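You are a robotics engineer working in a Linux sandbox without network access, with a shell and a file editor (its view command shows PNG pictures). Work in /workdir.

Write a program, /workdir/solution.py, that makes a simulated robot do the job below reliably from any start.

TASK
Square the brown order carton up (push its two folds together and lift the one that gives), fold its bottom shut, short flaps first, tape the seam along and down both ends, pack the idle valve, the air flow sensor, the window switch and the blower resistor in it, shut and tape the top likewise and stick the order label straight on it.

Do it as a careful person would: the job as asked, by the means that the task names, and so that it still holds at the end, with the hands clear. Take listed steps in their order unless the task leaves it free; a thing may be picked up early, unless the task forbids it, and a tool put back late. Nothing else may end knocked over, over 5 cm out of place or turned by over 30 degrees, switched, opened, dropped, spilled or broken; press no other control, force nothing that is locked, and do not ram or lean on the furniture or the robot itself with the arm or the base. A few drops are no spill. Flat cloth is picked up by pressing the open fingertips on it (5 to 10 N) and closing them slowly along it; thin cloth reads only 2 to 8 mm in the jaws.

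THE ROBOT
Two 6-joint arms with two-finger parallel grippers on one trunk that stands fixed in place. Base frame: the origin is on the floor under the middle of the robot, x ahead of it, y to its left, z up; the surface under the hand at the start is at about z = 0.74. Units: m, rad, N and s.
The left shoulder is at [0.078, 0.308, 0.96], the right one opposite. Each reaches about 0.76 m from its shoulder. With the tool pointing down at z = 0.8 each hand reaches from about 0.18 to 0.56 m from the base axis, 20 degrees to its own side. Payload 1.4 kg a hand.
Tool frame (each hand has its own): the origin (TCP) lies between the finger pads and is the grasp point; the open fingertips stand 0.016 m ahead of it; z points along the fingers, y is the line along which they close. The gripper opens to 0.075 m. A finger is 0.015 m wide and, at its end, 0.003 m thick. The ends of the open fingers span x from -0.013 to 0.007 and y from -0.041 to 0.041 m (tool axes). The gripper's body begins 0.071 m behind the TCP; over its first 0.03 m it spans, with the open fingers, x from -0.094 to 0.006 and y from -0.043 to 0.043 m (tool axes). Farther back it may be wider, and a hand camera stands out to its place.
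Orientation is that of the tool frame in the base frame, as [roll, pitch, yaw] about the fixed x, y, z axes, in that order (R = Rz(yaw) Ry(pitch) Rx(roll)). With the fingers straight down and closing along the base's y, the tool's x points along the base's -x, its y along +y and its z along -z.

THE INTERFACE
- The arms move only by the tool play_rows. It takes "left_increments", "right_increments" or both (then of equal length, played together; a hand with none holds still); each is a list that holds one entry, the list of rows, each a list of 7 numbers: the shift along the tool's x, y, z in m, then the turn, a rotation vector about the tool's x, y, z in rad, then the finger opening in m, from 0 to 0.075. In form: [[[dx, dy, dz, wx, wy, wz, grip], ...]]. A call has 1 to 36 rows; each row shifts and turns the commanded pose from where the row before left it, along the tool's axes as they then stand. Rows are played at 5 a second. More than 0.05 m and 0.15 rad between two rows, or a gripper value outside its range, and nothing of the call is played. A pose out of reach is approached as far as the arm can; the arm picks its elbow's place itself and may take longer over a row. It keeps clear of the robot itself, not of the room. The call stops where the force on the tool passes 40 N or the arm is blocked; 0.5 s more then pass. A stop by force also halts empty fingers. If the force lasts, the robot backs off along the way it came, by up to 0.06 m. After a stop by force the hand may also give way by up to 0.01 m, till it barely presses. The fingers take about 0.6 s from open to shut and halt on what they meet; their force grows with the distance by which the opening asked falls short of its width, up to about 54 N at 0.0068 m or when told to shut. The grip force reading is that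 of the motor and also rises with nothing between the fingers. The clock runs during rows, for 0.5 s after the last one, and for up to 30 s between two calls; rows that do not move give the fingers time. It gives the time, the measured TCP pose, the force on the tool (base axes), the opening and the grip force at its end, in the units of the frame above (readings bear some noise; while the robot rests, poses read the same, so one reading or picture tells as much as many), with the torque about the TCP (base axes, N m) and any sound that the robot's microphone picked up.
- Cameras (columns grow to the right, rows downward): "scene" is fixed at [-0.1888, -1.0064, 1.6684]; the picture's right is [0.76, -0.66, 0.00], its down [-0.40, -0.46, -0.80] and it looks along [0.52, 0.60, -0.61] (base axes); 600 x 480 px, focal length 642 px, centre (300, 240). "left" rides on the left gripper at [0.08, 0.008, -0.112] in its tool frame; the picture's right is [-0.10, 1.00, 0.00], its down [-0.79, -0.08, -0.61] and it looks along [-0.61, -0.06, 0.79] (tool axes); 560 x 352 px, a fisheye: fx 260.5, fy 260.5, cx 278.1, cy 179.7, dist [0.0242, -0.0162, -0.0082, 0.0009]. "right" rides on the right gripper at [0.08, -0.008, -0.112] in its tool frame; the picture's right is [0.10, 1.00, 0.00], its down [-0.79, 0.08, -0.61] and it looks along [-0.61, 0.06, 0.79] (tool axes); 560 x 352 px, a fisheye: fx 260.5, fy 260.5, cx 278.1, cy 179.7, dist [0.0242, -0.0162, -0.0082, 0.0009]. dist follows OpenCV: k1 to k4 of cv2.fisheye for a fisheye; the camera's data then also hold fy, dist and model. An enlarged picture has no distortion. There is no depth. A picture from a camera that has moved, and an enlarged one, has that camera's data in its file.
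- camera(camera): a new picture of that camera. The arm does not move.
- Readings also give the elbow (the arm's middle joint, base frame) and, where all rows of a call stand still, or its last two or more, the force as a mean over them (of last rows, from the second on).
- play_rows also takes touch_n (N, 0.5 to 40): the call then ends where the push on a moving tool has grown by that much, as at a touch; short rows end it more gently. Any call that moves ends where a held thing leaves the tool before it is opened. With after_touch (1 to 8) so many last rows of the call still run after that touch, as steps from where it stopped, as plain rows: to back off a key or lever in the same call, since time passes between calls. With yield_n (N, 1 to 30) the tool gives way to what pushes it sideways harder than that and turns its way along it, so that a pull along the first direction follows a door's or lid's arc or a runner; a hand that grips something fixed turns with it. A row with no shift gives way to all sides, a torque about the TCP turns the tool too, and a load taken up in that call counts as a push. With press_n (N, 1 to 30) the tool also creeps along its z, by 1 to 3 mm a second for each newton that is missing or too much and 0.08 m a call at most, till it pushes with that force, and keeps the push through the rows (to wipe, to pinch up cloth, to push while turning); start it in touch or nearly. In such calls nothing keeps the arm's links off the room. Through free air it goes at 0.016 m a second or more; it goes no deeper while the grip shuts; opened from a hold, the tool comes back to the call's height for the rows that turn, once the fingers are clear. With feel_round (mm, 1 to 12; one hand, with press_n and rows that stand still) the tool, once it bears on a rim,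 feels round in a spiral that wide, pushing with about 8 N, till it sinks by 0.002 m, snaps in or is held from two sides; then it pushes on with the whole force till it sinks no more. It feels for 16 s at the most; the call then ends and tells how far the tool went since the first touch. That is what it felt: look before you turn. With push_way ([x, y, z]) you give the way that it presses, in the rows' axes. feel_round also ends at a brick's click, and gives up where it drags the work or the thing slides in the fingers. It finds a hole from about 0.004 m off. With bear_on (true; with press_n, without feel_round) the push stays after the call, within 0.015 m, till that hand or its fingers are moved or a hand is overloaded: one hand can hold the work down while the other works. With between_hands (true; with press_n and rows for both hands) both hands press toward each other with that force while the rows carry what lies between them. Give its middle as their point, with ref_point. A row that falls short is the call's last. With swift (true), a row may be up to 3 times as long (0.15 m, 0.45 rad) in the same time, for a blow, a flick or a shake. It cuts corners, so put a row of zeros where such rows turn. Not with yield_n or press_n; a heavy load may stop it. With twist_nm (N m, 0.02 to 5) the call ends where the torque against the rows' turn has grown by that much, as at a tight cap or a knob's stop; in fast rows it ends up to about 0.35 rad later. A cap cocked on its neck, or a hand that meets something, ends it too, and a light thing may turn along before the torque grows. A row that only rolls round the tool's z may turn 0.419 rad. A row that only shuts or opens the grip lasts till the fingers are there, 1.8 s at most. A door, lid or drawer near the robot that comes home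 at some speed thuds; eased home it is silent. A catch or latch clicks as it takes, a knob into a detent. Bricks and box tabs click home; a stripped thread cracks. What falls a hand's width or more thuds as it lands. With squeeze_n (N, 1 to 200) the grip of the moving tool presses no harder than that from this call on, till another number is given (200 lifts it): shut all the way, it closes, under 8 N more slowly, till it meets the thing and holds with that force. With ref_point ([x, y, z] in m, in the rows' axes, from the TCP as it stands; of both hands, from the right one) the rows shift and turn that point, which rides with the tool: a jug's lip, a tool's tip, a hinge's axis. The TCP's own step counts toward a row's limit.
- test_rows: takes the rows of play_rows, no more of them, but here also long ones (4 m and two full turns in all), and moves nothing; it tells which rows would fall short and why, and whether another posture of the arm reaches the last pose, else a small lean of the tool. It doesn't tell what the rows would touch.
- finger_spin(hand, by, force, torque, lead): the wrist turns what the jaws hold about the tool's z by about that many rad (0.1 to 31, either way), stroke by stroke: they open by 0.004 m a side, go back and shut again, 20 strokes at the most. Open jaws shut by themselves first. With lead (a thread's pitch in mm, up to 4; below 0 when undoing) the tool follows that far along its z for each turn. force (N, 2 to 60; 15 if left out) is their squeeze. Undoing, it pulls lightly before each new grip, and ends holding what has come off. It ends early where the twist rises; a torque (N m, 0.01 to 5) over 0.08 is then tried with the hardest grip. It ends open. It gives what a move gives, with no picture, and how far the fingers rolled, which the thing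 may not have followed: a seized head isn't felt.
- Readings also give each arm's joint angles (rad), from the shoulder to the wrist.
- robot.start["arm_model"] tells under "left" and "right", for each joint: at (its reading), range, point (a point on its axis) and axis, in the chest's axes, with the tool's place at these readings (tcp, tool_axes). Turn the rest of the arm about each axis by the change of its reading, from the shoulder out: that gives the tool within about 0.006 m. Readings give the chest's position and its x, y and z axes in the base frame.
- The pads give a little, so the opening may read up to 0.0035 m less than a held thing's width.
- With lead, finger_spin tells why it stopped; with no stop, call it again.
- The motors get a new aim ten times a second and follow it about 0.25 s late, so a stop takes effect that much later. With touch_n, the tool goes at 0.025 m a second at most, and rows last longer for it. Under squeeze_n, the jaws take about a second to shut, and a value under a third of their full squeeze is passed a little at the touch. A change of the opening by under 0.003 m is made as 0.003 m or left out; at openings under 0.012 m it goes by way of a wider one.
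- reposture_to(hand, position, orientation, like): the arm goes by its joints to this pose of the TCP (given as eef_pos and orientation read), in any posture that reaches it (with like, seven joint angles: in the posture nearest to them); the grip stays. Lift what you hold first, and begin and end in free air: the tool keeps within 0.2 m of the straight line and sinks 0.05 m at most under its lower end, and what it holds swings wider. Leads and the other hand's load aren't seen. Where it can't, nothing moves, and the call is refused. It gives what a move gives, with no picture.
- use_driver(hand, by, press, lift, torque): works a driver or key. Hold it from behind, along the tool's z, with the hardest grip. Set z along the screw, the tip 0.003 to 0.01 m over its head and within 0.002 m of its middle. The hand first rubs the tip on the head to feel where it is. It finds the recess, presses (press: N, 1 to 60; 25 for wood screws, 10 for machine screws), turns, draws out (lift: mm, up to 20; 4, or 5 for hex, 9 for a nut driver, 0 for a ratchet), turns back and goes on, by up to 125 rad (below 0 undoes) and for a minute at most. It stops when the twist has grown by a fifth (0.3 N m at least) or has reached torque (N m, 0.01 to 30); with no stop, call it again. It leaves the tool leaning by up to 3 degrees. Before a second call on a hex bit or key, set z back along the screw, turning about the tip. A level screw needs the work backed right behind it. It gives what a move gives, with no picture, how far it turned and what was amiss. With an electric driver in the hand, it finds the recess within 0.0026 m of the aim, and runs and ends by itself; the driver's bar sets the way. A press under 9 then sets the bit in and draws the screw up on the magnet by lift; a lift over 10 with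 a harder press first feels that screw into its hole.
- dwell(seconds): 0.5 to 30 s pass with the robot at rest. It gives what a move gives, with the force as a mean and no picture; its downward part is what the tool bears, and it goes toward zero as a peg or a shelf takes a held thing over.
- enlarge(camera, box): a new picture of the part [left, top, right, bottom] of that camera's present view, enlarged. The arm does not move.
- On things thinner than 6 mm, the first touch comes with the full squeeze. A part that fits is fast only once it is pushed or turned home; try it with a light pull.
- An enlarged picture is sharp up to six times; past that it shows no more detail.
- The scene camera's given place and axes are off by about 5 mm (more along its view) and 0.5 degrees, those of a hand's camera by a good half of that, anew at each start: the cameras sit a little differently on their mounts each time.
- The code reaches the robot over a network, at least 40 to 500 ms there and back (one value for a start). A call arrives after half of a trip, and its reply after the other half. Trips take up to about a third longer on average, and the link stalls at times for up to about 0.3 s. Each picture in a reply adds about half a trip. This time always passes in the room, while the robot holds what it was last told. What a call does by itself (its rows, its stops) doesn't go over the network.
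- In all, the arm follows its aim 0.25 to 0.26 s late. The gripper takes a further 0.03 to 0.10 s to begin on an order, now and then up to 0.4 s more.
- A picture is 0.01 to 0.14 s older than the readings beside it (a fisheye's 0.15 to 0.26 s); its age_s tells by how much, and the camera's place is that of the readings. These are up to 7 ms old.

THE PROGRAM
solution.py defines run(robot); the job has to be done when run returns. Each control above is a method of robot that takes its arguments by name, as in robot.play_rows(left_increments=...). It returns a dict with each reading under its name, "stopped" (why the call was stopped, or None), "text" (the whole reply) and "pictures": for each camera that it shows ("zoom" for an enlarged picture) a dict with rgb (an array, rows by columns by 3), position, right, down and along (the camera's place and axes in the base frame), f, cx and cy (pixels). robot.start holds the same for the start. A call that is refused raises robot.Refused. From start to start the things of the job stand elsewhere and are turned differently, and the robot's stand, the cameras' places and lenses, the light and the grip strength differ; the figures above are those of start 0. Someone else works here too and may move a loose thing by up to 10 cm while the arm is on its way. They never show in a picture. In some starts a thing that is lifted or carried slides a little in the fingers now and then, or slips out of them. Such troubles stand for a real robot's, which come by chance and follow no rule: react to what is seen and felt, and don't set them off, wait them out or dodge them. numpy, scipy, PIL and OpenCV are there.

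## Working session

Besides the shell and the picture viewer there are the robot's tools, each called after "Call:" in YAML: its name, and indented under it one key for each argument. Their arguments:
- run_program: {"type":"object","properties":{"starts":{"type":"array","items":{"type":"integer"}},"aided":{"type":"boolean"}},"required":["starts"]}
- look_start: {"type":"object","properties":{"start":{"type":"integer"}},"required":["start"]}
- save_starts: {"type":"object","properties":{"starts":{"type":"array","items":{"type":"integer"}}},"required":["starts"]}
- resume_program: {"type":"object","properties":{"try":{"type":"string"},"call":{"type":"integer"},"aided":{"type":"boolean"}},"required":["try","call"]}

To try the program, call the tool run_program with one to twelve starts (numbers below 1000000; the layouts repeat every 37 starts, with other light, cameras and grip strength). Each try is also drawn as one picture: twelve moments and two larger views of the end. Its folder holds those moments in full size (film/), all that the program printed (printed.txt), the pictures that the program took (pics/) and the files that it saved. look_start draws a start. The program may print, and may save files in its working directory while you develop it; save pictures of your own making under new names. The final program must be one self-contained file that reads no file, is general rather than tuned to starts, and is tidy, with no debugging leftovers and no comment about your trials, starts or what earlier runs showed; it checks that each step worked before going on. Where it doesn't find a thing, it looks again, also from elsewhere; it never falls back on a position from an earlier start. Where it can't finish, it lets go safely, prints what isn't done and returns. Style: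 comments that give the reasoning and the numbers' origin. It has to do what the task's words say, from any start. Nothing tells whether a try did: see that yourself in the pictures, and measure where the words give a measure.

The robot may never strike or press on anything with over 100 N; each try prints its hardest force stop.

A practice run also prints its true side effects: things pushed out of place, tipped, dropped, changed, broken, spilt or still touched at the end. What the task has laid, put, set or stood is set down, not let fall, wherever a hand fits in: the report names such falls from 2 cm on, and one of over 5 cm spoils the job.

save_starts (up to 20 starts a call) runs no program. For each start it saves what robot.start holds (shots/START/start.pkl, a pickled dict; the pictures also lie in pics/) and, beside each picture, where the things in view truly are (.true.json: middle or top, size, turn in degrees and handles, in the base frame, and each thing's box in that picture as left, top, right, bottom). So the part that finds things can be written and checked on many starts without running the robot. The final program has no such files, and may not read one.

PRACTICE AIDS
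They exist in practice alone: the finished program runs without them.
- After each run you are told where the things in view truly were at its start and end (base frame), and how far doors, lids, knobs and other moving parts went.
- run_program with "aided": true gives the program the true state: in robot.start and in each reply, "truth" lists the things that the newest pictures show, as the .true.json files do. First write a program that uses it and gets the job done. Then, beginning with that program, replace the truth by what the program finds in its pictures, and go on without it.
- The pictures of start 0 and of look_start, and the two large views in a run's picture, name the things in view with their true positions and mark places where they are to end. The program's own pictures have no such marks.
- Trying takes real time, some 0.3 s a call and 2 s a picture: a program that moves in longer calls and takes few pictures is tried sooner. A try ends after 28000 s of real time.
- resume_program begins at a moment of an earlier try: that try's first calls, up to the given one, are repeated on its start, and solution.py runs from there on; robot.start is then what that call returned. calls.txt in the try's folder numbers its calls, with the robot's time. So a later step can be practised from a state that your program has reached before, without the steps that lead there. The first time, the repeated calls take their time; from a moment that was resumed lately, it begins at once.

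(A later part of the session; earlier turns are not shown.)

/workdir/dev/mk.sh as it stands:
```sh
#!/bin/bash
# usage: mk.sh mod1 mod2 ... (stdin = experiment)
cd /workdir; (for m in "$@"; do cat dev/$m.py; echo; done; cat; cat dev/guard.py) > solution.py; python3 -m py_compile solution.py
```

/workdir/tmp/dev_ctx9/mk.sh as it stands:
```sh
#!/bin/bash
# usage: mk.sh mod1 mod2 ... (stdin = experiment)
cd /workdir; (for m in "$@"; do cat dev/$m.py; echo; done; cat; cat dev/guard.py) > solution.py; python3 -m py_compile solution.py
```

Call:
run_program:
  starts: [38,45,46,48,39,40]
  aided: true

```text
start 38: the program ran to its end; ended at 760 s after 374 calls; force stops 0; side effects: none; picture: runs/077_start38/film.png
truly, at the start (base frame, m): brown order carton middle [0.459, -0.215, 0.734], turned -92.0 degrees; idle valve middle [0.513, 0.012, 0.75], turned -91.0 degrees; brown order carton inside top [0.414, -0.214, 0.821], turned -92.0 degrees; air flow sensor middle [0.324, -0.033, 0.745], turned 9.0 degrees; window switch middle [0.33, 0.112, 0.748], turned 68.0 degrees; blower resistor middle [0.428, 0.127, 0.747], turned 120.0 degrees; order label middle [0.618, 0.024, 0.807], turned -92.0 degrees; brown order carton front bottom flap middle [0.365, -0.212, 0.734], turned to 0.0 degrees (shut 90.0, open 0.0); brown order carton left bottom flap middle [0.37, -0.177, 0.741], turned to 0.0 degrees (shut 90.0, open 0.0); brown order carton back bottom flap middle [0.359, -0.382, 0.744], turned to 0.0 degrees (shut 90.0, open 0.0); brown order carton left wall middle [0.46, -0.18, 0.741], turned to 2.0 degrees (shut 90.0, open 0.0); brown order carton back wall middle [0.452, -0.385, 0.744], turned to 178.0 degrees (shut 90.0,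 open 0.0); brown order carton right bottom flap middle [0.361, -0.417, 0.737], turned to -0.0 degrees (shut 90.0, open 0.0); brown order carton right wall middle [0.451, -0.421, 0.737], turned to 2.0 degrees (shut 90.0, open 0.0); brown order carton left top flap middle [0.55, -0.184, 0.741], turned to 0.0 degrees (shut 90.0, open 0.0); brown order carton front top flap middle [0.553, -0.219, 0.734], turned to 0.0 degrees (shut 90.0, open 0.0)
truly, at the end (base frame, m): brown order carton middle [0.511, -0.179, 0.784], turned -54.0 degrees; idle valve middle [0.513, 0.012, 0.75], turned -91.0 degrees; air flow sensor middle [0.324, -0.033, 0.745], turned 9.0 degrees; window switch middle [0.33, 0.112, 0.748], turned 68.0 degrees; blower resistor middle [0.428, 0.127, 0.747], turned 120.0 degrees; order label middle [0.618, 0.024, 0.807], turned -92.0 degrees; brown order carton back top flap middle [0.374, -0.287, 0.878], turned to -0.5 degrees (shut 90.0, open 0.0); brown order carton right top flap middle [0.515, -0.332, 0.874], turned to -0.1 degrees (shut 90.0, open 0.0); brown order carton back wall middle [0.375, -0.287, 0.784], turned to 92.2 degrees (shut 90.0, open 0.0); brown order carton left top flap middle [0.371, -0.135, 0.874], turned to 0.1 degrees (shut 90.0, open 0.0); brown order carton right wall middle [0.515, -0.332, 0.784], turned to 87.8 degrees (shut 90.0, open 0.0); brown order carton front top flap middle [0.511, -0.179, 0.878], turned to -0.1 degrees (shut 90.0, open 0.0)
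truly, parts that move: brown order carton front bottom flap turns from 90 (shut) to 0 (open) degrees: 0 at the start, -3.6 to 90.4 on the way, 90.2 at the end; brown order carton left bottom flap turns from 90 (shut) to 0 (open) degrees: 0 at the start, 0 to 119.3 on the way, 89.9 at the end; brown order carton back bottom flap turns from 90 (shut) to 0 (open) degrees: 0 at the start, -8.2 to 90.3 on the way, 90.2 at the end; brown order carton left wall turns from 90 (shut) to 0 (open) degrees: 2 at the start, 2 to 135 on the way, 87.8 at the end; brown order carton back wall turns from 90 (shut) to 0 (open) degrees: 178 at the start, 45 to 178 on the way, 92.2 at the end; brown order carton right bottom flap turns from 90 (shut) to 0 (open) degrees: -0 at the start, -1.2 to 156.4 on the way, 89.9 at the end; brown order carton right wall turns from 90 (shut) to 0 (open) degrees: 2 at the start, 2 to 135 on the way, 87.8 at the end; brown order carton left top flap turns from 90 (shut) to 0 (open) degrees: 0 at the start, 0 to 0.1 on the way, 0.1 at the end
FAILED step 6 the carton does not stand as it should

start 45: the program ran to its end; ended at 702 s after 334 calls; force stops 0; side effects: none; picture: runs/077_start45/film.png
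truly, at the start (base frame, m): brown order carton middle [0.485, -0.24, 0.748], turned -91.0 degrees; idle valve middle [0.395, 0.047, 0.764], turned -75.0 degrees; brown order carton inside top [0.441, -0.24, 0.834], turned -91.0 degrees; air flow sensor middle [0.4, 0.161, 0.759], turned 162.0 degrees; window switch middle [0.595, 0.12, 0.761], turned -79.0 degrees; blower resistor middle [0.499, 0.108, 0.761], turned 59.0 degrees; order label middle [0.639, 0.003, 0.821], turned -91.0 degrees; brown order carton left bottom flap middle [0.396, -0.204, 0.754], turned to 0.0 degrees (shut 90.0, open 0.0); brown order carton front bottom flap middle [0.391, -0.239, 0.748], turned to 0.0 degrees (shut 90.0, open 0.0); brown order carton left wall middle [0.486, -0.205, 0.754], turned to 2.0 degrees (shut 90.0, open 0.0); brown order carton back bottom flap middle [0.389, -0.409, 0.757], turned to 0.0 degrees (shut 90.0, open 0.0); brown order carton left top flap middle [0.576, -0.206, 0.754], turned to 0.0 degrees (shut 90.0, open 0.0); brown order carton front top flap middle [0.579, -0.242, 0.748], turned to 0.0 degrees (shut 90.0, open 0.0); brown order carton back wall middle [0.483, -0.41, 0.757], turned to 178.0 degrees (shut 90.0, open 0.0); brown order carton right bottom flap middle [0.392, -0.444, 0.751], turned to -0.0 degrees (shut 90.0, open 0.0); brown order carton right wall middle [0.482, -0.445, 0.751], turned to 2.0 degrees (shut 90.0, open 0.0)
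truly, at the end (base frame, m): brown order carton middle [0.526, -0.164, 0.798], turned -60.0 degrees; idle valve middle [0.395, 0.047, 0.764], turned -75.0 degrees; air flow sensor middle [0.4, 0.161, 0.759], turned 162.0 degrees; window switch middle [0.595, 0.12, 0.761], turned -79.0 degrees; blower resistor middle [0.499, 0.108, 0.761], turned 59.0 degrees; order label middle [0.639, 0.003, 0.821], turned -91.0 degrees; brown order carton back top flap middle [0.377, -0.253, 0.892], turned to -0.5 degrees (shut 90.0, open 0.0); brown order carton right top flap middle [0.513, -0.314, 0.888], turned to -0.2 degrees (shut 90.0, open 0.0); brown order carton back wall middle [0.377, -0.253, 0.798], turned to 90.9 degrees (shut 90.0, open 0.0); brown order carton right wall middle [0.512, -0.314, 0.798], turned to 89.1 degrees (shut 90.0, open 0.0); red tape gun middle [0.435, -0.634, 0.775], turned 17.0 degrees
truly, parts that move: brown order carton left bottom flap turns from 90 (shut) to 0 (open) degrees: 0 at the start, 0 to 117.2 on the way, 89.9 at the end; brown order carton front bottom flap turns from 90 (shut) to 0 (open) degrees: 0 at the start, -2.6 to 90.3 on the way, 90.2 at the end; brown order carton left wall turns from 90 (shut) to 0 (open) degrees: 2 at the start, 2 to 135 on the way, 89.1 at the end; brown order carton back bottom flap turns from 90 (shut) to 0 (open) degrees: 0 at the start, -7.9 to 90.3 on the way, 90.2 at the end; brown order carton left top flap turns from 90 (shut) to 0 (open) degrees: 0 at the start, 0 to 0.1 on the way, 0.1 at the end; brown order carton front top flap turns from 90 (shut) to 0 (open) degrees: 0 at the start, -0.7 to 1.6 on the way, 0 at the end; brown order carton back wall turns from 90 (shut) to 0 (open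) degrees: 178 at the start, 45 to 178 on the way, 90.9 at the end; brown order carton right bottom flap turns from 90 (shut) to 0 (open) degrees: -0 at the start, -1.4 to 155.7 on the way, 89.9 at the end
FAILED step 6 the carton does not stand as it should

start 46: the program ran to its end; ended at 900 s after 427 calls; force stops 0; side effects: none; picture: runs/077_start46/film.png
truly, at the start (base frame, m): brown order carton middle [0.534, -0.067, 0.735], turned -119.0 degrees; idle valve middle [0.454, 0.135, 0.751], turned -101.0 degrees; brown order carton inside top [0.495, -0.045, 0.822], turned -119.0 degrees; air flow sensor middle [0.344, 0.07, 0.746], turned -163.0 degrees; window switch middle [0.444, 0.298, 0.749], turned -78.0 degrees; blower resistor middle [0.337, 0.301, 0.748], turned 7.0 degrees; order label middle [0.582, 0.2, 0.808], turned -95.0 degrees; brown order carton back bottom flap middle [0.37, -0.17, 0.745], turned to 0.0 degrees (shut 90.0, open 0.0); brown order carton right bottom flap middle [0.356, -0.203, 0.738], turned to -0.0 degrees (shut 90.0, open 0.0); brown order carton front bottom flap middle [0.452, -0.022, 0.735], turned to 0.0 degrees (shut 90.0, open 0.0); brown order carton back wall middle [0.452, -0.216, 0.745], turned to 178.0 degrees (shut 90.0, open 0.0); brown order carton left bottom flap middle [0.472, 0.007, 0.742], turned to 0.0 degrees (shut 90.0, open 0.0); brown order carton right wall middle [0.435, -0.247, 0.738], turned to 2.0 degrees (shut 90.0, open 0.0); brown order carton left wall middle [0.551, -0.036, 0.742], turned to 2.0 degrees (shut 90.0, open 0.0); brown order carton back top flap middle [0.534, -0.261, 0.745], turned to 0.0 degrees (shut 90.0, open 0.0); brown order carton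 right top flap middle [0.514, -0.29, 0.738], turned to -0.0 degrees (shut 90.0, open 0.0)
truly, at the end (base frame, m): brown order carton middle [0.402, -0.219, 0.786], turned 141.0 degrees; idle valve middle [0.454, 0.135, 0.751], turned -101.0 degrees; air flow sensor middle [0.344, 0.07, 0.746], turned -163.0 degrees; window switch middle [0.444, 0.298, 0.749], turned -78.0 degrees; blower resistor middle [0.337, 0.301, 0.748], turned 7.0 degrees; order label middle [0.582, 0.2, 0.808], turned -95.0 degrees; brown order carton front top flap middle [0.402, -0.219, 0.88], turned to -0.6 degrees (shut 90.0, open 0.0); brown order carton right top flap middle [0.359, -0.073, 0.876], turned to -0.1 degrees (shut 90.0, open 0.0)
truly, parts that move: brown order carton back bottom flap turns from 90 (shut) to 0 (open) degrees: 0 at the start, -8.9 to 90.5 on the way, 90.1 at the end; brown order carton right bottom flap turns from 90 (shut) to 0 (open) degrees: -0 at the start, -0 to 114.4 on the way, 89.9 at the end; brown order carton front bottom flap turns from 90 (shut) to 0 (open) degrees: 0 at the start, 0 to 90.3 on the way, 90.2 at the end; brown order carton back wall turns from 90 (shut) to 0 (open) degrees: 178 at the start, 45 to 178 on the way, 91.8 at the end; brown order carton left bottom flap turns from 90 (shut) to 0 (open) degrees: 0 at the start, -0.2 to 157.3 on the way, 89.9 at the end; brown order carton right wall turns from 90 (shut) to 0 (open) degrees: 2 at the start, 2 to 135 on the way, 88.2 at the end; brown order carton left wall turns from 90 (shut) to 0 (open) degrees: 2 at the start, 2 to 135 on the way, 88.2 at the end; brown order carton back top flap turns from 90 (shut) to 0 (open) degrees: 0 at the start, -1.7 to 5.8 on the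 way, 0.5 at the end
FAILED step 6 the carton does not stand as it should

start 48: the program ran to its end; ended at 686 s after 317 calls; force stops 0; side effects: none; picture: runs/077_start48/film.png
truly, at the start (base frame, m): idle valve middle [0.317, 0.288, 0.762], turned -8.0 degrees; brown order carton inside top [0.405, -0.105, 0.832], turned -113.0 degrees; air flow sensor middle [0.34, 0.121, 0.757], turned 77.0 degrees; window switch middle [0.432, 0.141, 0.759], turned 38.0 degrees; blower resistor middle [0.427, 0.254, 0.759], turned 156.0 degrees; order label middle [0.578, 0.154, 0.819], turned -54.0 degrees; brown order carton front bottom flap middle [0.36, -0.086, 0.745], turned to 0.0 degrees (shut 90.0, open 0.0); brown order carton left bottom flap middle [0.377, -0.055, 0.752], turned to 0.0 degrees (shut 90.0, open 0.0); brown order carton back bottom flap middle [0.294, -0.243, 0.755], turned to 0.0 degrees (shut 90.0, open 0.0); brown order carton left wall middle [0.46, -0.09, 0.752], turned to 2.0 degrees (shut 90.0, open 0.0); brown order carton right bottom flap middle [0.284, -0.277, 0.748], turned to -0.0 degrees (shut 90.0, open 0.0); brown order carton back wall middle [0.381, -0.279, 0.755], turned to 178.0 degrees (shut 90.0, open 0.0); brown order carton right wall middle [0.367, -0.312, 0.748], turned to 2.0 degrees (shut 90.0, open 0.0); brown order carton front top flap middle [0.533, -0.158, 0.745], turned to 0.0 degrees (shut 90.0, open 0.0); brown order carton left top flap middle [0.543, -0.124, 0.752], turned to 0.0 degrees (shut 90.0, open 0.0); brown order carton back top flap middle [0.468, -0.315, 0.755], turned to 0.0 degrees (shut 90.0, open 0.0)
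truly, at the end (base frame, m): brown order carton middle [0.474, -0.097, 0.88], turned 164.0 degrees; idle valve middle [0.317, 0.288, 0.762], turned -8.0 degrees; brown order carton inside top [0.451, -0.18, 0.925], turned 164.0 degrees; air flow sensor middle [0.34, 0.121, 0.757], turned 77.0 degrees; window switch middle [0.432, 0.141, 0.759], turned 38.0 degrees; blower resistor middle [0.427, 0.254, 0.759], turned 156.0 degrees; order label middle [0.578, 0.154, 0.819], turned -54.0 degrees; brown order carton back bottom flap middle [0.43, -0.229, 0.957], turned to 52.8 degrees (shut 90.0, open 0.0); brown order carton back wall middle [0.421, -0.262, 0.88], turned to 92.2 degrees (shut 90.0, open 0.0); brown order carton right bottom flap middle [0.371, -0.159, 0.928], turned to 88.9 degrees (shut 90.0, open 0.0); brown order carton right wall middle [0.33, -0.146, 0.88], turned to 87.8 degrees (shut 90.0, open 0.0); brown order carton left bottom flap middle [0.524, -0.199, 0.925], turned to 92.3 degrees (shut 90.0, open 0.0); brown order carton front bottom flap middle [0.465, -0.13, 0.957], turned to 53.2 degrees (shut 90.0, open 0.0); brown order carton back top flap middle [0.421, -0.261, 0.786], turned to 1.0 degrees (shut 90.0, open 0.0); brown order carton left wall middle [0.565, -0.213, 0.88], turned to 87.8 degrees (shut 90.0, open 0.0); red tape gun middle [0.477, -0.602, 0.773], turned 23.0 degrees
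truly, parts that move: brown order carton front bottom flap turns from 90 (shut) to 0 (open) degrees: 0 at the start, 0 to 90.3 on the way, 53.2 at the end; brown order carton left bottom flap turns from 90 (shut) to 0 (open) degrees: 0 at the start, -1.2 to 157.9 on the way, 92.3 at the end; brown order carton back bottom flap turns from 90 (shut) to 0 (open) degrees: 0 at the start, -10.4 to 90.5 on the way, 52.8 at the end; brown order carton left wall turns from 90 (shut) to 0 (open) degrees: 2 at the start, 2 to 135 on the way, 87.8 at the end; brown order carton right bottom flap turns from 90 (shut) to 0 (open) degrees: -0 at the start, -0 to 118.6 on the way, 88.9 at the end; brown order carton back wall turns from 90 (shut) to 0 (open) degrees: 178 at the start, 45 to 178 on the way, 92.2 at the end; brown order carton right wall turns from 90 (shut) to 0 (open) degrees: 2 at the start, 2 to 135 on the way, 87.8 at the end; brown order carton front top flap turns from 90 (shut) to 0 (open) degrees: 0 at the start, -2.5 to 7 on the way, 0.8 at the end
FAILED step 4 the right arm cannot reach

start 39: the program ran to its end; ended at 224 s after 93 calls; force stops 0; side effects: none; picture: runs/077_start39/film.png
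truly, at the start (base frame, m): brown order carton middle [0.357, -0.234, 0.743], turned -85.0 degrees; idle valve middle [0.457, -0.018, 0.759], turned 14.0 degrees; brown order carton inside top [0.313, -0.238, 0.83], turned -85.0 degrees; air flow sensor middle [0.325, 0.133, 0.754], turned 167.0 degrees; window switch middle [0.36, 0.055, 0.757], turned -8.0 degrees; blower resistor middle [0.426, 0.206, 0.756], turned 163.0 degrees; order label middle [0.56, 0.063, 0.816], turned -86.0 degrees; brown order carton left bottom flap middle [0.265, -0.207, 0.75], turned to 0.0 degrees (shut 90.0, open 0.0); brown order carton left wall middle [0.354, -0.199, 0.75], turned to 2.0 degrees (shut 90.0, open 0.0); brown order carton front bottom flap middle [0.264, -0.242, 0.743], turned to 0.0 degrees (shut 90.0, open 0.0); brown order carton left top flap middle [0.444, -0.192, 0.75], turned to 0.0 degrees (shut 90.0, open 0.0); brown order carton front top flap middle [0.451, -0.226, 0.743], turned to 0.0 degrees (shut 90.0, open 0.0); brown order carton back bottom flap middle [0.278, -0.412, 0.753], turned to 0.0 degrees (shut 90.0, open 0.0); brown order carton back wall middle [0.372, -0.404, 0.753], turned to 178.0 degrees (shut 90.0, open 0.0); brown order carton right bottom flap middle [0.285, -0.446, 0.746], turned to -0.0 degrees (shut 90.0, open 0.0); brown order carton back top flap middle [0.465, -0.396, 0.753], turned to 0.0 degrees (shut 90.0, open 0.0)
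truly, at the end (base frame, m): brown order carton middle [0.343, -0.206, 0.743], turned -89.0 degrees; idle valve middle [0.457, -0.018, 0.759], turned 14.0 degrees; brown order carton inside top [0.298, -0.207, 0.83], turned -89.0 degrees; air flow sensor middle [0.325, 0.133, 0.754], turned 167.0 degrees; window switch middle [0.36, 0.055, 0.757], turned -8.0 degrees; blower resistor middle [0.426, 0.206, 0.756], turned 163.0 degrees; order label middle [0.56, 0.063, 0.816], turned -86.0 degrees; brown order carton back bottom flap middle [0.251, -0.378, 0.753], turned to 0.4 degrees (shut 90.0, open 0.0); brown order carton right bottom flap middle [0.256, -0.413, 0.746], turned to -0.0 degrees (shut 90.0, open 0.0); brown order carton back wall middle [0.345, -0.376, 0.753], turned to 178.0 degrees (shut 90.0, open 0.0); brown order carton right wall middle [0.346, -0.412, 0.746], turned to 2.0 degrees (shut 90.0, open 0.0); red tape gun middle [0.353, -0.604, 0.77], turned 15.0 degrees; brown order carton right top flap middle [0.436, -0.41, 0.746], turned to -0.0 degrees (shut 90.0, open 0.0); brown order carton back top flap middle [0.439, -0.375, 0.753], turned to 0.0 degrees (shut 90.0, open 0.0)
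truly, parts that move: brown order carton left bottom flap turns from 90 (shut) to 0 (open) degrees: 0 at the start, 0 to 0 on the way, 0 at the end; brown order carton left wall turns from 90 (shut) to 0 (open) degrees: 2 at the start, 2 to 2 on the way, 2 at the end; brown order carton front bottom flap turns from 90 (shut) to 0 (open) degrees: 0 at the start, 0 to 0 on the way, 0 at the end; brown order carton left top flap turns from 90 (shut) to 0 (open) degrees: 0 at the start, 0 to 0 on the way, 0 at the end; brown order carton front top flap turns from 90 (shut) to 0 (open) degrees: 0 at the start, 0 to 0 on the way, -0 at the end; brown order carton back bottom flap turns from 90 (shut) to 0 (open) degrees: 0 at the start, 0 to 0.4 on the way, 0.4 at the end; brown order carton back wall turns from 90 (shut) to 0 (open) degrees: 178 at the start, 178 to 178 on the way, 178 at the end; brown order carton right bottom flap turns from 90 (shut) to 0 (open) degrees: -0 at the start, -0 to -0 on the way, -0 at the end
FAILED step 1 the right arm is blocked on its way

start 40: the program ran to its end; ended at 713 s after 331 calls; force stops 0; side effects: none; picture: runs/077_start40/film.png
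truly, at the start (base frame, m): brown order carton middle [0.402, -0.369, 0.737], turned -110.0 degrees; idle valve middle [0.398, 0.056, 0.753], turned 34.0 degrees; brown order carton inside top [0.36, -0.354, 0.824], turned -110.0 degrees; air flow sensor middle [0.337, -0.088, 0.748], turned 26.0 degrees; window switch middle [0.632, -0.018, 0.751], turned -141.0 degrees; blower resistor middle [0.469, -0.097, 0.75], turned 140.0 degrees; order label middle [0.642, -0.147, 0.81], turned -105.0 degrees; brown order carton left bottom flap middle [0.33, -0.305, 0.744], turned to 0.0 degrees (shut 90.0, open 0.0); brown order carton front bottom flap middle [0.314, -0.337, 0.737], turned to 0.0 degrees (shut 90.0, open 0.0); brown order carton left wall middle [0.414, -0.336, 0.744], turned to 2.0 degrees (shut 90.0, open 0.0); brown order carton back bottom flap middle [0.256, -0.496, 0.747], turned to 0.0 degrees (shut 90.0, open 0.0); brown order carton back wall middle [0.344, -0.529, 0.747], turned to 178.0 degrees (shut 90.0, open 0.0); brown order carton left top flap middle [0.499, -0.367, 0.744], turned to 0.0 degrees (shut 90.0, open 0.0); brown order carton front top flap middle [0.49, -0.402, 0.737], turned to 0.0 degrees (shut 90.0, open 0.0); brown order carton back top flap middle [0.432, -0.561, 0.747], turned to 0.0 degrees (shut 90.0, open 0.0)
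truly, at the end (base frame, m): brown order carton middle [0.467, -0.257, 0.787], turned -55.0 degrees; idle valve middle [0.398, 0.056, 0.753], turned 34.0 degrees; air flow sensor middle [0.337, -0.088, 0.748], turned 26.0 degrees; window switch middle [0.632, -0.018, 0.751], turned -141.0 degrees; blower resistor middle [0.469, -0.097, 0.75], turned 140.0 degrees; order label middle [0.642, -0.147, 0.81], turned -105.0 degrees; brown order carton back top flap middle [0.329, -0.362, 0.881], turned to -0.5 degrees (shut 90.0, open 0.0); brown order carton right top flap middle [0.468, -0.409, 0.877], turned to -0.1 degrees (shut 90.0, open 0.0); brown order carton left top flap middle [0.328, -0.209, 0.877], turned to 0.1 degrees (shut 90.0, open 0.0); brown order carton back wall middle [0.329, -0.361, 0.787], turned to 92.2 degrees (shut 90.0, open 0.0); brown order carton front top flap middle [0.467, -0.257, 0.881], turned to 0.0 degrees (shut 90.0, open 0.0); brown order carton right wall middle [0.468, -0.409, 0.787], turned to 87.8 degrees (shut 90.0, open 0.0); brown order carton back bottom flap middle [0.364, -0.337, 0.737], turned to 90.2 degrees (shut 90.0, open 0.0); brown order carton left wall middle [0.328, -0.209, 0.787], turned to 87.8 degrees (shut 90.0, open 0.0); brown order carton right bottom flap middle [0.442, -0.374, 0.741], turned to 89.9 degrees (shut 90.0, open 0.0)
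truly, parts that move: brown order carton left bottom flap turns from 90 (shut) to 0 (open) degrees: 0 at the start, 0 to 118.4 on the way, 89.9 at the end; brown order carton front bottom flap turns from 90 (shut) to 0 (open) degrees: 0 at the start, -2.3 to 90.4 on the way, 90.1 at the end; brown order carton left wall turns from 90 (shut) to 0 (open) degrees: 2 at the start, 2 to 135 on the way, 87.8 at the end; brown order carton back bottom flap turns from 90 (shut) to 0 (open) degrees: 0 at the start, -6.6 to 90.3 on the way, 90.2 at the end; brown order carton back wall turns from 90 (shut) to 0 (open) degrees: 178 at the start, 45 to 178 on the way, 92.2 at the end; brown order carton left top flap turns from 90 (shut) to 0 (open) degrees: 0 at the start, 0 to 0.1 on the way, 0.1 at the end; brown order carton front top flap turns from 90 (shut) to 0 (open) degrees: 0 at the start, -0.3 to 2.6 on the way, 0 at the end; brown order carton back top flap turns from 90 (shut) to 0 (open) degrees: 0 at the start, -3.6 to 4.4 on the way, -0.5 at the end
FAILED step 6 the carton does not stand as it should
```

```bash
cd /workdir; cat > dev/lg.sh <<'E'
#!/bin/bash
# lg.sh start [regex] [width]: log of the newest run of that start
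cd /workdir; d=$(ls -d runs/*_start$1 | sort -V | tail -1); grep -E "${2:-.}" $d/log.txt | grep -vE "^SAVED|^    [a-z^]|^Traceback" | cut -c1-${3:-150}
E
chmod +x dev/lg.sh; dev/lg.sh 38 '==|>>|seen|rivals|MISS|handle|gun m|cost' 135 | sed -n '/== 4/,$p' | head -90
```

```text
== 4 taping the bottom [177] t=411
  gun match 0.97 [ 0.462 -0.651  0.756] [ 6.  6. -5.] 1.5
  handle 0.76 1206.8245
  gun match 0.99 [ 0.451 -0.627  0.756] [ 7.  8. -5.] 1.2
  handle 0.58 1087.1652
   >> [233] heard: rip
   >> [236] heard: rip
   >> [242] heard: rip
   >> [245] heard: rip, rip
   >> [256] heard: rip, rip, rip, rip, rip, rip
   >> [257] heard: rip
   >> [263] heard: rip
   >> [266] heard: rip
   >> [274] heard: snap
  seen [290] t=590 match 0.986 [ 0.463 -0.183  0.862] yaw -42.7 shear 0.0 moved [6. 4.] | true rbf=92 lw=88 [-4.  5. -6.] 2.5
  rivals [(8024, 996, np.float64(0.87)), (7669, 1002, np.float64(0.88))]
== 5 turning it over [290] t=590
  cost here 109.1 best 0.4
  seen [299] t=611 match 0.990 [ 0.503 -0.225  0.862] yaw -56.3 shear 0.0 moved [1. 3.] | true rbf=92 lw=88 [-2.  7. -6.] 1.8
  rivals [(27122, 4782, np.float64(0.79))]
  cost here 109.9 best 0.2
  seen [307] t=627 match 0.995 [ 0.532 -0.275  0.862] yaw -70.7 shear 0.0 moved [1. 3.] | true rbf=92 lw=88 [ 1.  7. -6.] -0.0
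  rivals [(26521, 4911, np.float64(0.89))]
  cost here 0.2 best 0.2
  seen [325] t=665 match 0.982 [ 0.495 -0.29   0.814] yaw -70.3 shear 0.0 moved [-77. -29.] | true lw=88 [-81. -22. -12.] 2.5
  rivals [(21987, -444, np.float64(-0.92)), (21609, -4379, np.float64(-0.95)), (21679, -168, np.float64(-0.85)), (21836, -216, np.float
  seen [344] t=700 match 0.976 [ 0.536 -0.271  0.777] yaw -70.0 shear 0.0 moved [0. 5.] | true lw=88 [-1. 12. -7.] -0.4
  rivals [(31852, -18, np.float64(-0.03)), (31556, -5299, np.float64(-0.99)), (31443, -521, np.float64(-0.95)), (32043, -2118, np.float
== 6 packing the parts [344] t=700
  seen [358] t=734 match 0.454 [ 0.413 -0.187  0.862] yaw -46.8 shear 0.0 moved [-47.  13.] | true lw=88 [-43.  50.  70.] 9.0
  seen [362] t=739 match 0.459 [ 0.306 -0.14   0.862] yaw -12.4 shear 0.0 moved [-154.   60.] | true lw=88 [-137.   93.   78.] 40.8
  seen [366] t=745 match 0.490 [ 0.372 -0.26   0.862] yaw -111.1 shear 0.0 moved [-88. -60.] | true lw=88 [-71. -28.  78.] -58.0
```

```bash
cd /workdir && for s in 45 46 40; do dev/lg.sh $s '==|seen|rivals|MISS' 200 | sed -n '/== 5/,/== 6/p' | sed 's/np.float64//g' | tail -5 | head -4; done; python3 - <<'E'
import cv2,glob,numpy as np
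a=[cv2.imread(f) for f in ('runs/077_start38/seen0325.jpg','runs/077_start38/seen0344.jpg')]
w=max(x.shape[1] for x in a)
cv2.imwrite('tmp/a.png',np.vstack([np.pad(x,((0,0),(0,w-x.shape[1]),(0,0))) for x in a]))
E
dev/lg.sh 39 | head -30; dev/lg.sh 48 '==|>>|seen|rivals|MISS|handle|gun m|roller|workpl' 150 | sed -n '/== 4/,$p' | head -50
```

```text
  seen [286] t=606 match 0.982 [ 0.513 -0.165  0.826] yaw -61.1 shear 0.0 moved [17.  8.] | true lw=89 [ 3.  8. -9.] 1.4
  rivals [(47309, -8, (-0.01)), (46426, -10045, (-1.0)), (46435, -461, (-0.94)), (46835, -765, (-0.96))]
  seen [304] t=640 match 0.980 [ 0.478 -0.185  0.789] yaw -60.4 shear 0.0 moved [2. 1.] | true lw=89 [ 0.  7. -9.] 1.8
  rivals [(26880, 278, (0.38)), (26369, -1513, (-0.98)), (26313, -3683, (-0.99)), (26904, -2813, (-0.93))]
  seen [377] t=797 match 0.990 [ 0.591 -0.011  0.815] yaw -58.8 shear 0.0 moved [44. 43.] | true lw=88 [-3.  5. -7.] 0.4
  rivals [(21986, 280, (0.85)), (21424, -5527, (-0.99)), (21499, -193, (-0.87)), (21907, -133, (-0.81))]
  seen [395] t=828 match 0.982 [ 0.563 -0.03   0.778] yaw -59.1 shear 0.0 moved [8. 2.] | true lw=88 [-2.  5. -7.] 0.0
  rivals [(33333, 356, (0.47)), (32562, -191, (-0.85)), (32547, -4492, (-0.99)), (33272, -1792, (-0.39))]
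  seen [282] t=614 match 0.975 [ 0.467 -0.354  0.817] yaw -79.5 shear 0.0 moved [10.  2.] | true lw=88 [17.  6. -6.] 1.6
  rivals [(46659, -293, (-0.36)), (45406, -10303, (-1.0)), (45420, -426, (-0.93)), (46348, -714, (-0.96))]
  seen [301] t=651 match 0.966 [ 0.432 -0.364  0.781] yaw -79.2 shear 0.0 moved [ 7. -2.] | true lw=88 [21.  5. -7.] -0.2
  rivals [(45163, -63, (-0.14)), (44296, -711, (-0.96)), (44507, -1227, (-0.98)), (45177, -4728, (-0.73))]
== 0 finding the things [0] t=0
  gun match 0.95 [ 0.36  -0.604  0.769] [ 7. -0. -1.] 1.2
  parts [29] 0.373 0.052 y-8 m0.89 | 0.470 -0.026 y23 m0.82 | 0.438 0.200 y-15 m0.81 | 0.341 0.131 y-5 m0.53
== 1 squaring the carton up [29] t=51
  cost here 24.2 best 2.7
shove right[   0.22 1097.41 1092.94] [(0, 0, 21)]
  cost here 3.8 best 0.7
shove right[   0.11 1049.98 1034.49] [(8, 16, 18)]
  cost here 13.9 best 5.1
shove right[   9.41 1115.14 1026.16] [(-11, 14, -81)]
   >> [55] right hand out of reach, approached as far as the arm can: row 13 (row 13: the arm would meet the robot's body; short by 0.014 m and 0.07 r
   >> [56] right hand out of reach, approached as far as the arm can: row 1 (row 1: the arm would meet the robot's body; short by 0.015 m and 0.105 ra
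   >> [57] right hand out of reach, approached as far as the arm can: row 1 (row 1: the arm would meet the robot's body; short by 0.016 m and 0.087 ra
MISSED the right arm is blocked on its way
  cost here 13.9 best 5.1
shove right[   9.41 1115.14 1026.16] [(-11, 14, -81)]
   >> [64] right hand out of reach, approached as far as the arm can: row 17 (row 17: the arm would meet the robot's body; short by 0.024 m and 0.122 
   >> [65] right hand out of reach, approached as far as the arm can: row 1 (row 1: the arm would meet the robot's body; short by 0.018 m and 0.105 ra
   >> [66] right hand out of reach, approached as far as the arm can: row 1 (row 1: the arm would meet the robot's body; short by 0.018 m and 0.105 ra
MISSED the right arm is blocked on its way
  cost here 13.9 best 5.1
shove right[   9.41 1115.14 1026.16] [(-11, 14, -81)]
   >> [73] right hand out of reach, approached as far as the arm can: row 17 (row 17: the arm would meet the robot's body; short by 0.021 m and 0.105 
   >> [74] right hand out of reach, approached as far as the arm can: row 1 (row 1: the arm would meet the robot's body; short by 0.016 m and 0.087 ra
   >> [75] right hand out of reach, approached as far as the arm can: row 1 (row 1: the arm would meet the robot's body; short by 0.015 m and 0.07 rad
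MISSED the right arm is blocked on its way
  cost here 13.9 best 5.1
shove right[   9.41 1115.14 1026.16] [(-11, 14, -81)]
   >> [82] right hand out of reach, approached as far as the arm can: row 17 (row 17: the arm would meet the robot's body; short by 0.025 m and 0.122 
   >> [83] right hand out of reach, approached as far as the arm can: row 1 (row 1: the arm would meet the robot's body; short by 0.019 m and 0.105 ra
== 4 taping the bottom [137] t=352
  gun match 0.97 [ 0.499 -0.594  0.77 ] [-30. -10.  -3.] -0.6
  handle 0.75 1291.0594
  [154] gap 0.0220 roller [ 315. -441. -128.] F [-0. -1. -6.] gun-true [-29.  -8.  -5.] bbf=46 lbf=92 lw=88  box [ 0.439 -0.167  0.88 ] yaw 166.8 z [-
  gun match 0.99 [ 0.454 -0.596  0.77 ] [-27.  -7.  -3.] -0.2
  handle 0.54 1114.2511
  [179] gap 0.0220 roller [ 277. -364. -126.] F [-1.  0. -7.] gun-true [-24.  -8.   2.] bbf=46  box [ 0.438 -0.168  0.88 ] yaw 166.8 z [ 0.  0. -1.]
MISSED the right arm cannot reach
  seen [201] t=479 match 0.991 [ 0.42  -0.177  0.877] yaw -14.0 shear -3.6 moved [ 1. -3.] | true bbf=50 fbf=52 lbf=92 lw=88 [-20.  -8.  -3.] 0.4
  rivals [(20495, -3385, np.float64(-0.99))]
  gun match 0.95 [ 0.45 -0.6   0.77] [-29.  -8.  -3.] 0.5
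  handle 0.55 1123.2056
  [216] gap 0.0220 roller [ 276. -360. -121.] F [-0.  0. -6.] gun-true [-26.  -8.   3.] bbf=50  box [ 0.439 -0.169  0.88 ] yaw 165.5 z [ 0.  0. -1.]
MISSED the right arm cannot reach
  seen [239] t=549 match 0.991 [ 0.43  -0.184  0.877] yaw -15.2 shear -5.0 moved [ 9. -7.] | true bbf=52 fbf=53 lbf=92 lw=88 [-14. -11.  -3.] -0.1
  rivals [(20579, -2521, np.float64(-0.99))]
  gun match 0.96 [ 0.448 -0.605  0.77 ] [-31.  -8.  -3.] 0.1
  handle 0.57 1084.3147
  [256] gap 0.0220 roller [ 273. -359. -123.] F [ 0. -1. -7.] gun-true [-29.  -8.   0.] bbf=52  box [ 0.442 -0.173  0.88 ] yaw 165.0 z [ 0.  0. -1.]
MISSED the right arm cannot reach
  seen [278] t=617 match 0.989 [ 0.431 -0.19   0.877] yaw -16.1 shear -4.9 moved [ 1. -6.] | true bbf=53 fbf=53 lbf=92 lw=88 [-15. -13.  -3.] 0.2
  rivals [(20575, -2592, np.float64(-0.99))]
  gun match 0.95 [ 0.45  -0.607  0.77 ] [-29.  -8.  -3.] 0.1
  handle 0.61 1122.178
  [295] gap 0.0220 roller [ 279. -348. -123.] F [-0.  1. -7.] gun-true [-26.  -8.  -0.] bbf=53 lw=88  box [ 0.445 -0.178  0.88 ] yaw 164.0 z [ 0.  0. 
```

View /workdir/tmp/a.png

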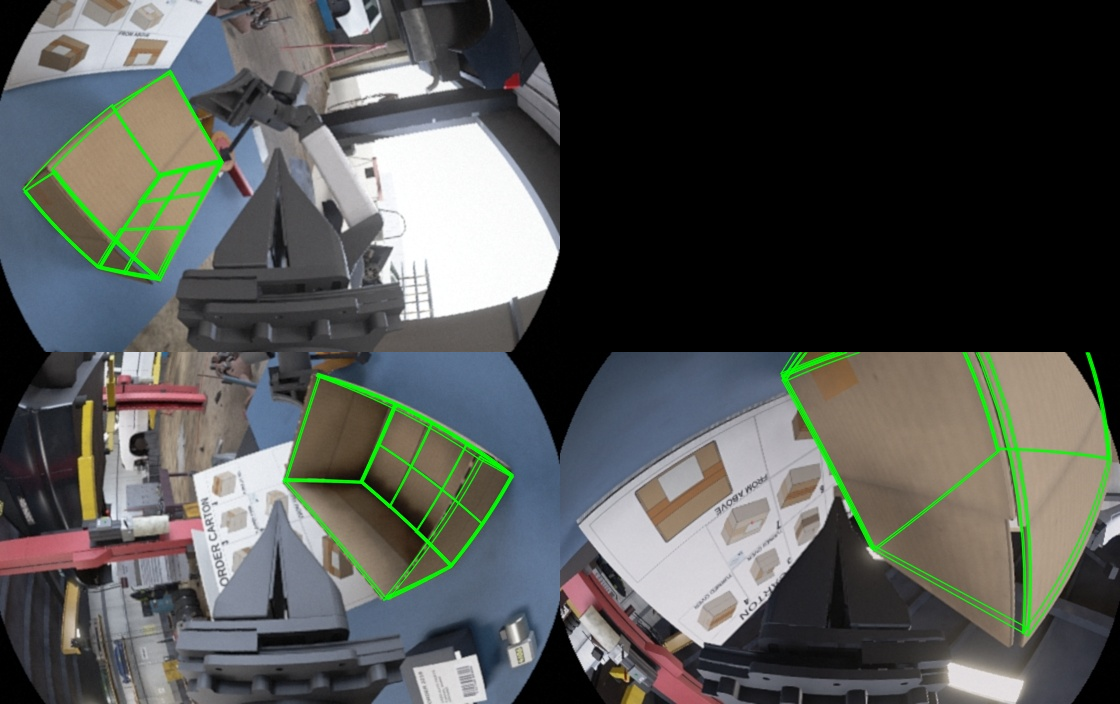

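```bash
cd /workdir; ls dev dev/mods 2>/dev/null; wc -l dev/m_*.py dev/mods/* 2>/dev/null; cat dev/go.sh
```

```text
dev/mods

dev:
base.py
dbg.py
dry.py
go.sh
guard.py
kin.py
last.sh
lay.py
lg.sh
m_arm.py
m_body.py
m_carry.py
m_carton.py
m_erect.py
m_eyes.py
m_find.py
m_fold.py
m_job.py
m_kin.py
m_label.py
m_pack.py
m_plan.py
m_shove.py
m_tape.py
m_things.py
m_view.py
mk.sh
mods
mont.py
off.py
old_twist.py
p.sh
seen.sh
stubs.py
sub.py
worlds.pkl
x_fold.py
x_gun.py
x_run.py
   183 dev/m_arm.py
    66 dev/m_body.py
   190 dev/m_carry.py
    59 dev/m_carton.py
   144 dev/m_erect.py
   116 dev/m_eyes.py
   206 dev/m_find.py
   115 dev/m_fold.py
    35 dev/m_job.py
   178 dev/m_kin.py
   148 dev/m_label.py
   134 dev/m_pack.py
   206 dev/m_plan.py
    88 dev/m_shove.py
   208 dev/m_tape.py
    42 dev/m_things.py
   139 dev/m_view.py
  2257 total
#!/bin/bash
# go.sh 'settings' : build the dev program
cd /workdir; echo "$1" | dev/mk.sh $(cat dev/mods) x_run
```

```bash
cd /workdir; cat tmp/dry.txt | cut -c1-220 | tail -150
```

```text
12: squeezR 5.0, lay_reL 3.1, stowR 3.4, stowR 3.6, lay_reL 6.8, stowR 3.7, squeezR 3.8 => ok (sim 1294 cpu 51)
13: squeezR 3.5, stowR 4.0, stowR 3.7, stowR 3.7, squeezR 3.5, besideL 8.6, MISSED(left arm cannot reach in worker>one>let_go) => ok (sim 1297 cpu 63)
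14: squeezR 3.4, stowR 6.4, stowR 7.6, stowR 4.5, stowR 6.2, squeezR 3.4 => ok (sim 1304 cpu 84)
15: squeezR 3.5, stowR 3.6, lay_reL 3.1, stowR 3.7, squeezR 3.5, MISSED(left arm cannot reach in worker>one>let_go) => ok (sim 1352 cpu 105)
16: workplR 4.1, carry_R 3.2, squeezR 3.4, LOW(stroke_flap l -0.00), stowR 3.6, squeezR 3.2 => ok (sim 1435 cpu 71)
17: open_cR 9.5, open_cL 9.5, squeezR 4.8, lay_reR 3.1, stowR 3.4, stowR 3.6, stowR 3.7, squeezR 3.8 => ok (sim 1574 cpu 115)
18: squeezR 3.5, LOW(lay_strip r -0.00), stowR 7.6, stowR 7.6, lay_reL 3.8, stowR 4.8, lay_reR 4.9, stowR 6.2, squeezR 3.3, LOW(swing r -0.00), LOW(roll r -0.00), LOW(roll r -0.00), MISSED(right arm cannot reach in tape_
    with contextlib.redirect_stdout(out): run(Fake())
                                          ~~~^^^^^^^^
  File "/workdir/solution.py", line 2429, in run
    g.persist(steps[k][1]); save(g,'s%d'%(k+1) if k else 'found')
    ~~~~~~~~~^^^^^^^^^^^^^
  File "/workdir/solution.py", line 2255, in persist
    return step()
  File "/workdir/solution.py", line 1946, in tape_seam
    self.fetch_gun(); save(self, 'gun%d' % self.taped)
    ~~~~~~~~~~~~~~^^
  File "/workdir/solution.py", line 1837, in fetch_gun
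    self.take_gun(TAPING_GRIP)
    ~~~~~~~~~~~~~^^^^^^^^^^^^^
  File "/workdir/solution.py", line 1862, in take_gun
    del self.solids["gun"]
        ~~~~~~~~~~~^^^^^^^
KeyError: 'gun'
 (sim 1177 cpu 61)
19: squeezR 3.5, stowR 4.0, stowR 3.6, squeezR 3.3, MISSED(left arm cannot reach in worker>one>let_go) => ok (sim 1165 cpu 61)
20: squeezR 3.7, shift_R 178.6, MISSED(right arm cannot reach in tape_seam>fetch_gun>shift_gun>take_gun), shift_R 178.6, MISSED(right arm cannot reach in tape_seam>fetch_gun>shift_gun>take_gun), shift_R 178.6, MISSED(rig
21: squeezR 3.5, stowR 7.2, stowR 8.0, stowR 4.8, stowR 7.2, squeezR 3.5, MISSED(left arm cannot reach in worker>one>let_go) => ok (sim 1178 cpu 67)
22: squeezR 4.3, LOW(shove l -0.00), stowR 3.9, stowR 3.9, stowR 3.1, squeezR 3.5 => ok (sim 1294 cpu 71)
23: squeezR 4.5, MISSED(right arm finds no clear way in pack>pack_next>take_part), LOW(let_go r -0.00) => FAILED parts in persist>pack>_lfp (sim 740 cpu 64)
24: squeezR 5.1, stowR 3.5, lay_reL 3.9, stowR 3.8, lay_reL 41.1, squeezR 3.8 => ok (sim 1266 cpu 55)
25: workplR 4.3, squeezR 4.2, stowR 4.8, lay_reL 3.1, stowR 6.8, lay_reL 11.1, stowR 4.3, lay_reL 161.5, MISSED(left arm cannot reach in pack>pack_next>lay_ready>take_part) => FAILED parts in persist>pack>_lfp (sim 814 c
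26: squeezR 4.3, stowR 6.5, stowR 4.9, stowR 4.2, stowR 3.4, squeezR 4.3, MISSED(left arm cannot reach in worker>one>let_go) => ok (sim 1197 cpu 65)
27: squeezR 4.5, MISSED(right arm finds no clear way in pack>pack_next>take_part) => FAILED parts in persist>pack>_lfp (sim 661 cpu 50)
28: squeezR 3.6, lay_reL 3.5, stowR 5.8, lay_reL 3.1, stowR 7.5, stowR 3.9, lay_reL 5.8, MISSED(left arm finds no clear way in pack_next>lay_ready>set_down) => FAILED parts in persist>pack>_lfp (sim 838 cpu 53)
29: squeezR 3.8, stowR 5.9, stowR 6.8, stowR 4.7, lay_reL 252.7, MISSED(left arm cannot reach in pack>pack_next>lay_ready>take_part), MISSED(left arm cannot reach in pack>let_go) => FAILED parts in persist>pack>_lfp (sim
30: squeezR 6.0, lay_reL 3.3, MISSED(right arm finds no clear way in pack>pack_next>take_part) => FAILED parts in persist>pack>_lfp (sim 690 cpu 54)
31: squeezR 3.7, stowR 4.1, stowR 6.0, lay_reL 3.1, lay_reR 37.7, stowR 3.6, squeezR 3.7 => ok (sim 1300 cpu 63)
32: squeezR 3.5, stowR 5.4, stowR 7.6, stowR 5.2, stowR 5.6, squeezR 3.5 => ok (sim 1200 cpu 59)
33: squeezR 3.4, stowR 3.1, stowR 3.6, stowR 3.7, squeezR 3.4 => ok (sim 1325 cpu 57)
34: squeezR 6.7, stowR 4.6, stowR 3.8, squeezR 6.7 => ok (sim 1286 cpu 88)
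35: squeezR 3.5, stowR 5.7, stowR 7.4, stowR 4.8, lay_reR 5.3, stowR 5.0, squeezR 3.3, LOW(roll r -0.00), LOW(lay_strip r -0.00), MISSED(right arm cannot reach in tape_seam><lambda>>lay_strip) => in one
    with contextlib.redirect_stdout(out): run(Fake())
                                          ~~~^^^^^^^^
  File "/workdir/solution.py", line 2429, in run
    g.persist(steps[k][1]); save(g,'s%d'%(k+1) if k else 'found')
    ~~~~~~~~~^^^^^^^^^^^^^
  File "/workdir/solution.py", line 2255, in persist
    return step()
  File "/workdir/solution.py", line 1946, in tape_seam
    self.fetch_gun(); save(self, 'gun%d' % self.taped)
    ~~~~~~~~~~~~~~^^
  File "/workdir/solution.py", line 1837, in fetch_gun
    self.take_gun(TAPING_GRIP)
    ~~~~~~~~~~~~~^^^^^^^^^^^^^
  File "/workdir/solution.py", line 1862, in take_gun
    del self.solids["gun"]
        ~~~~~~~~~~~^^^^^^^
KeyError: 'gun'
 (sim 1188 cpu 56)
36: open_cR 3.1, open_cL 3.1, carry_L 4.5, squeezR 3.5, stowR 7.6, stowR 7.5, stowR 4.8, stowR 6.2, squeezR 3.5, MISSED(left arm cannot reach in worker>one>let_go) => ok (sim 1364 cpu 64)
```

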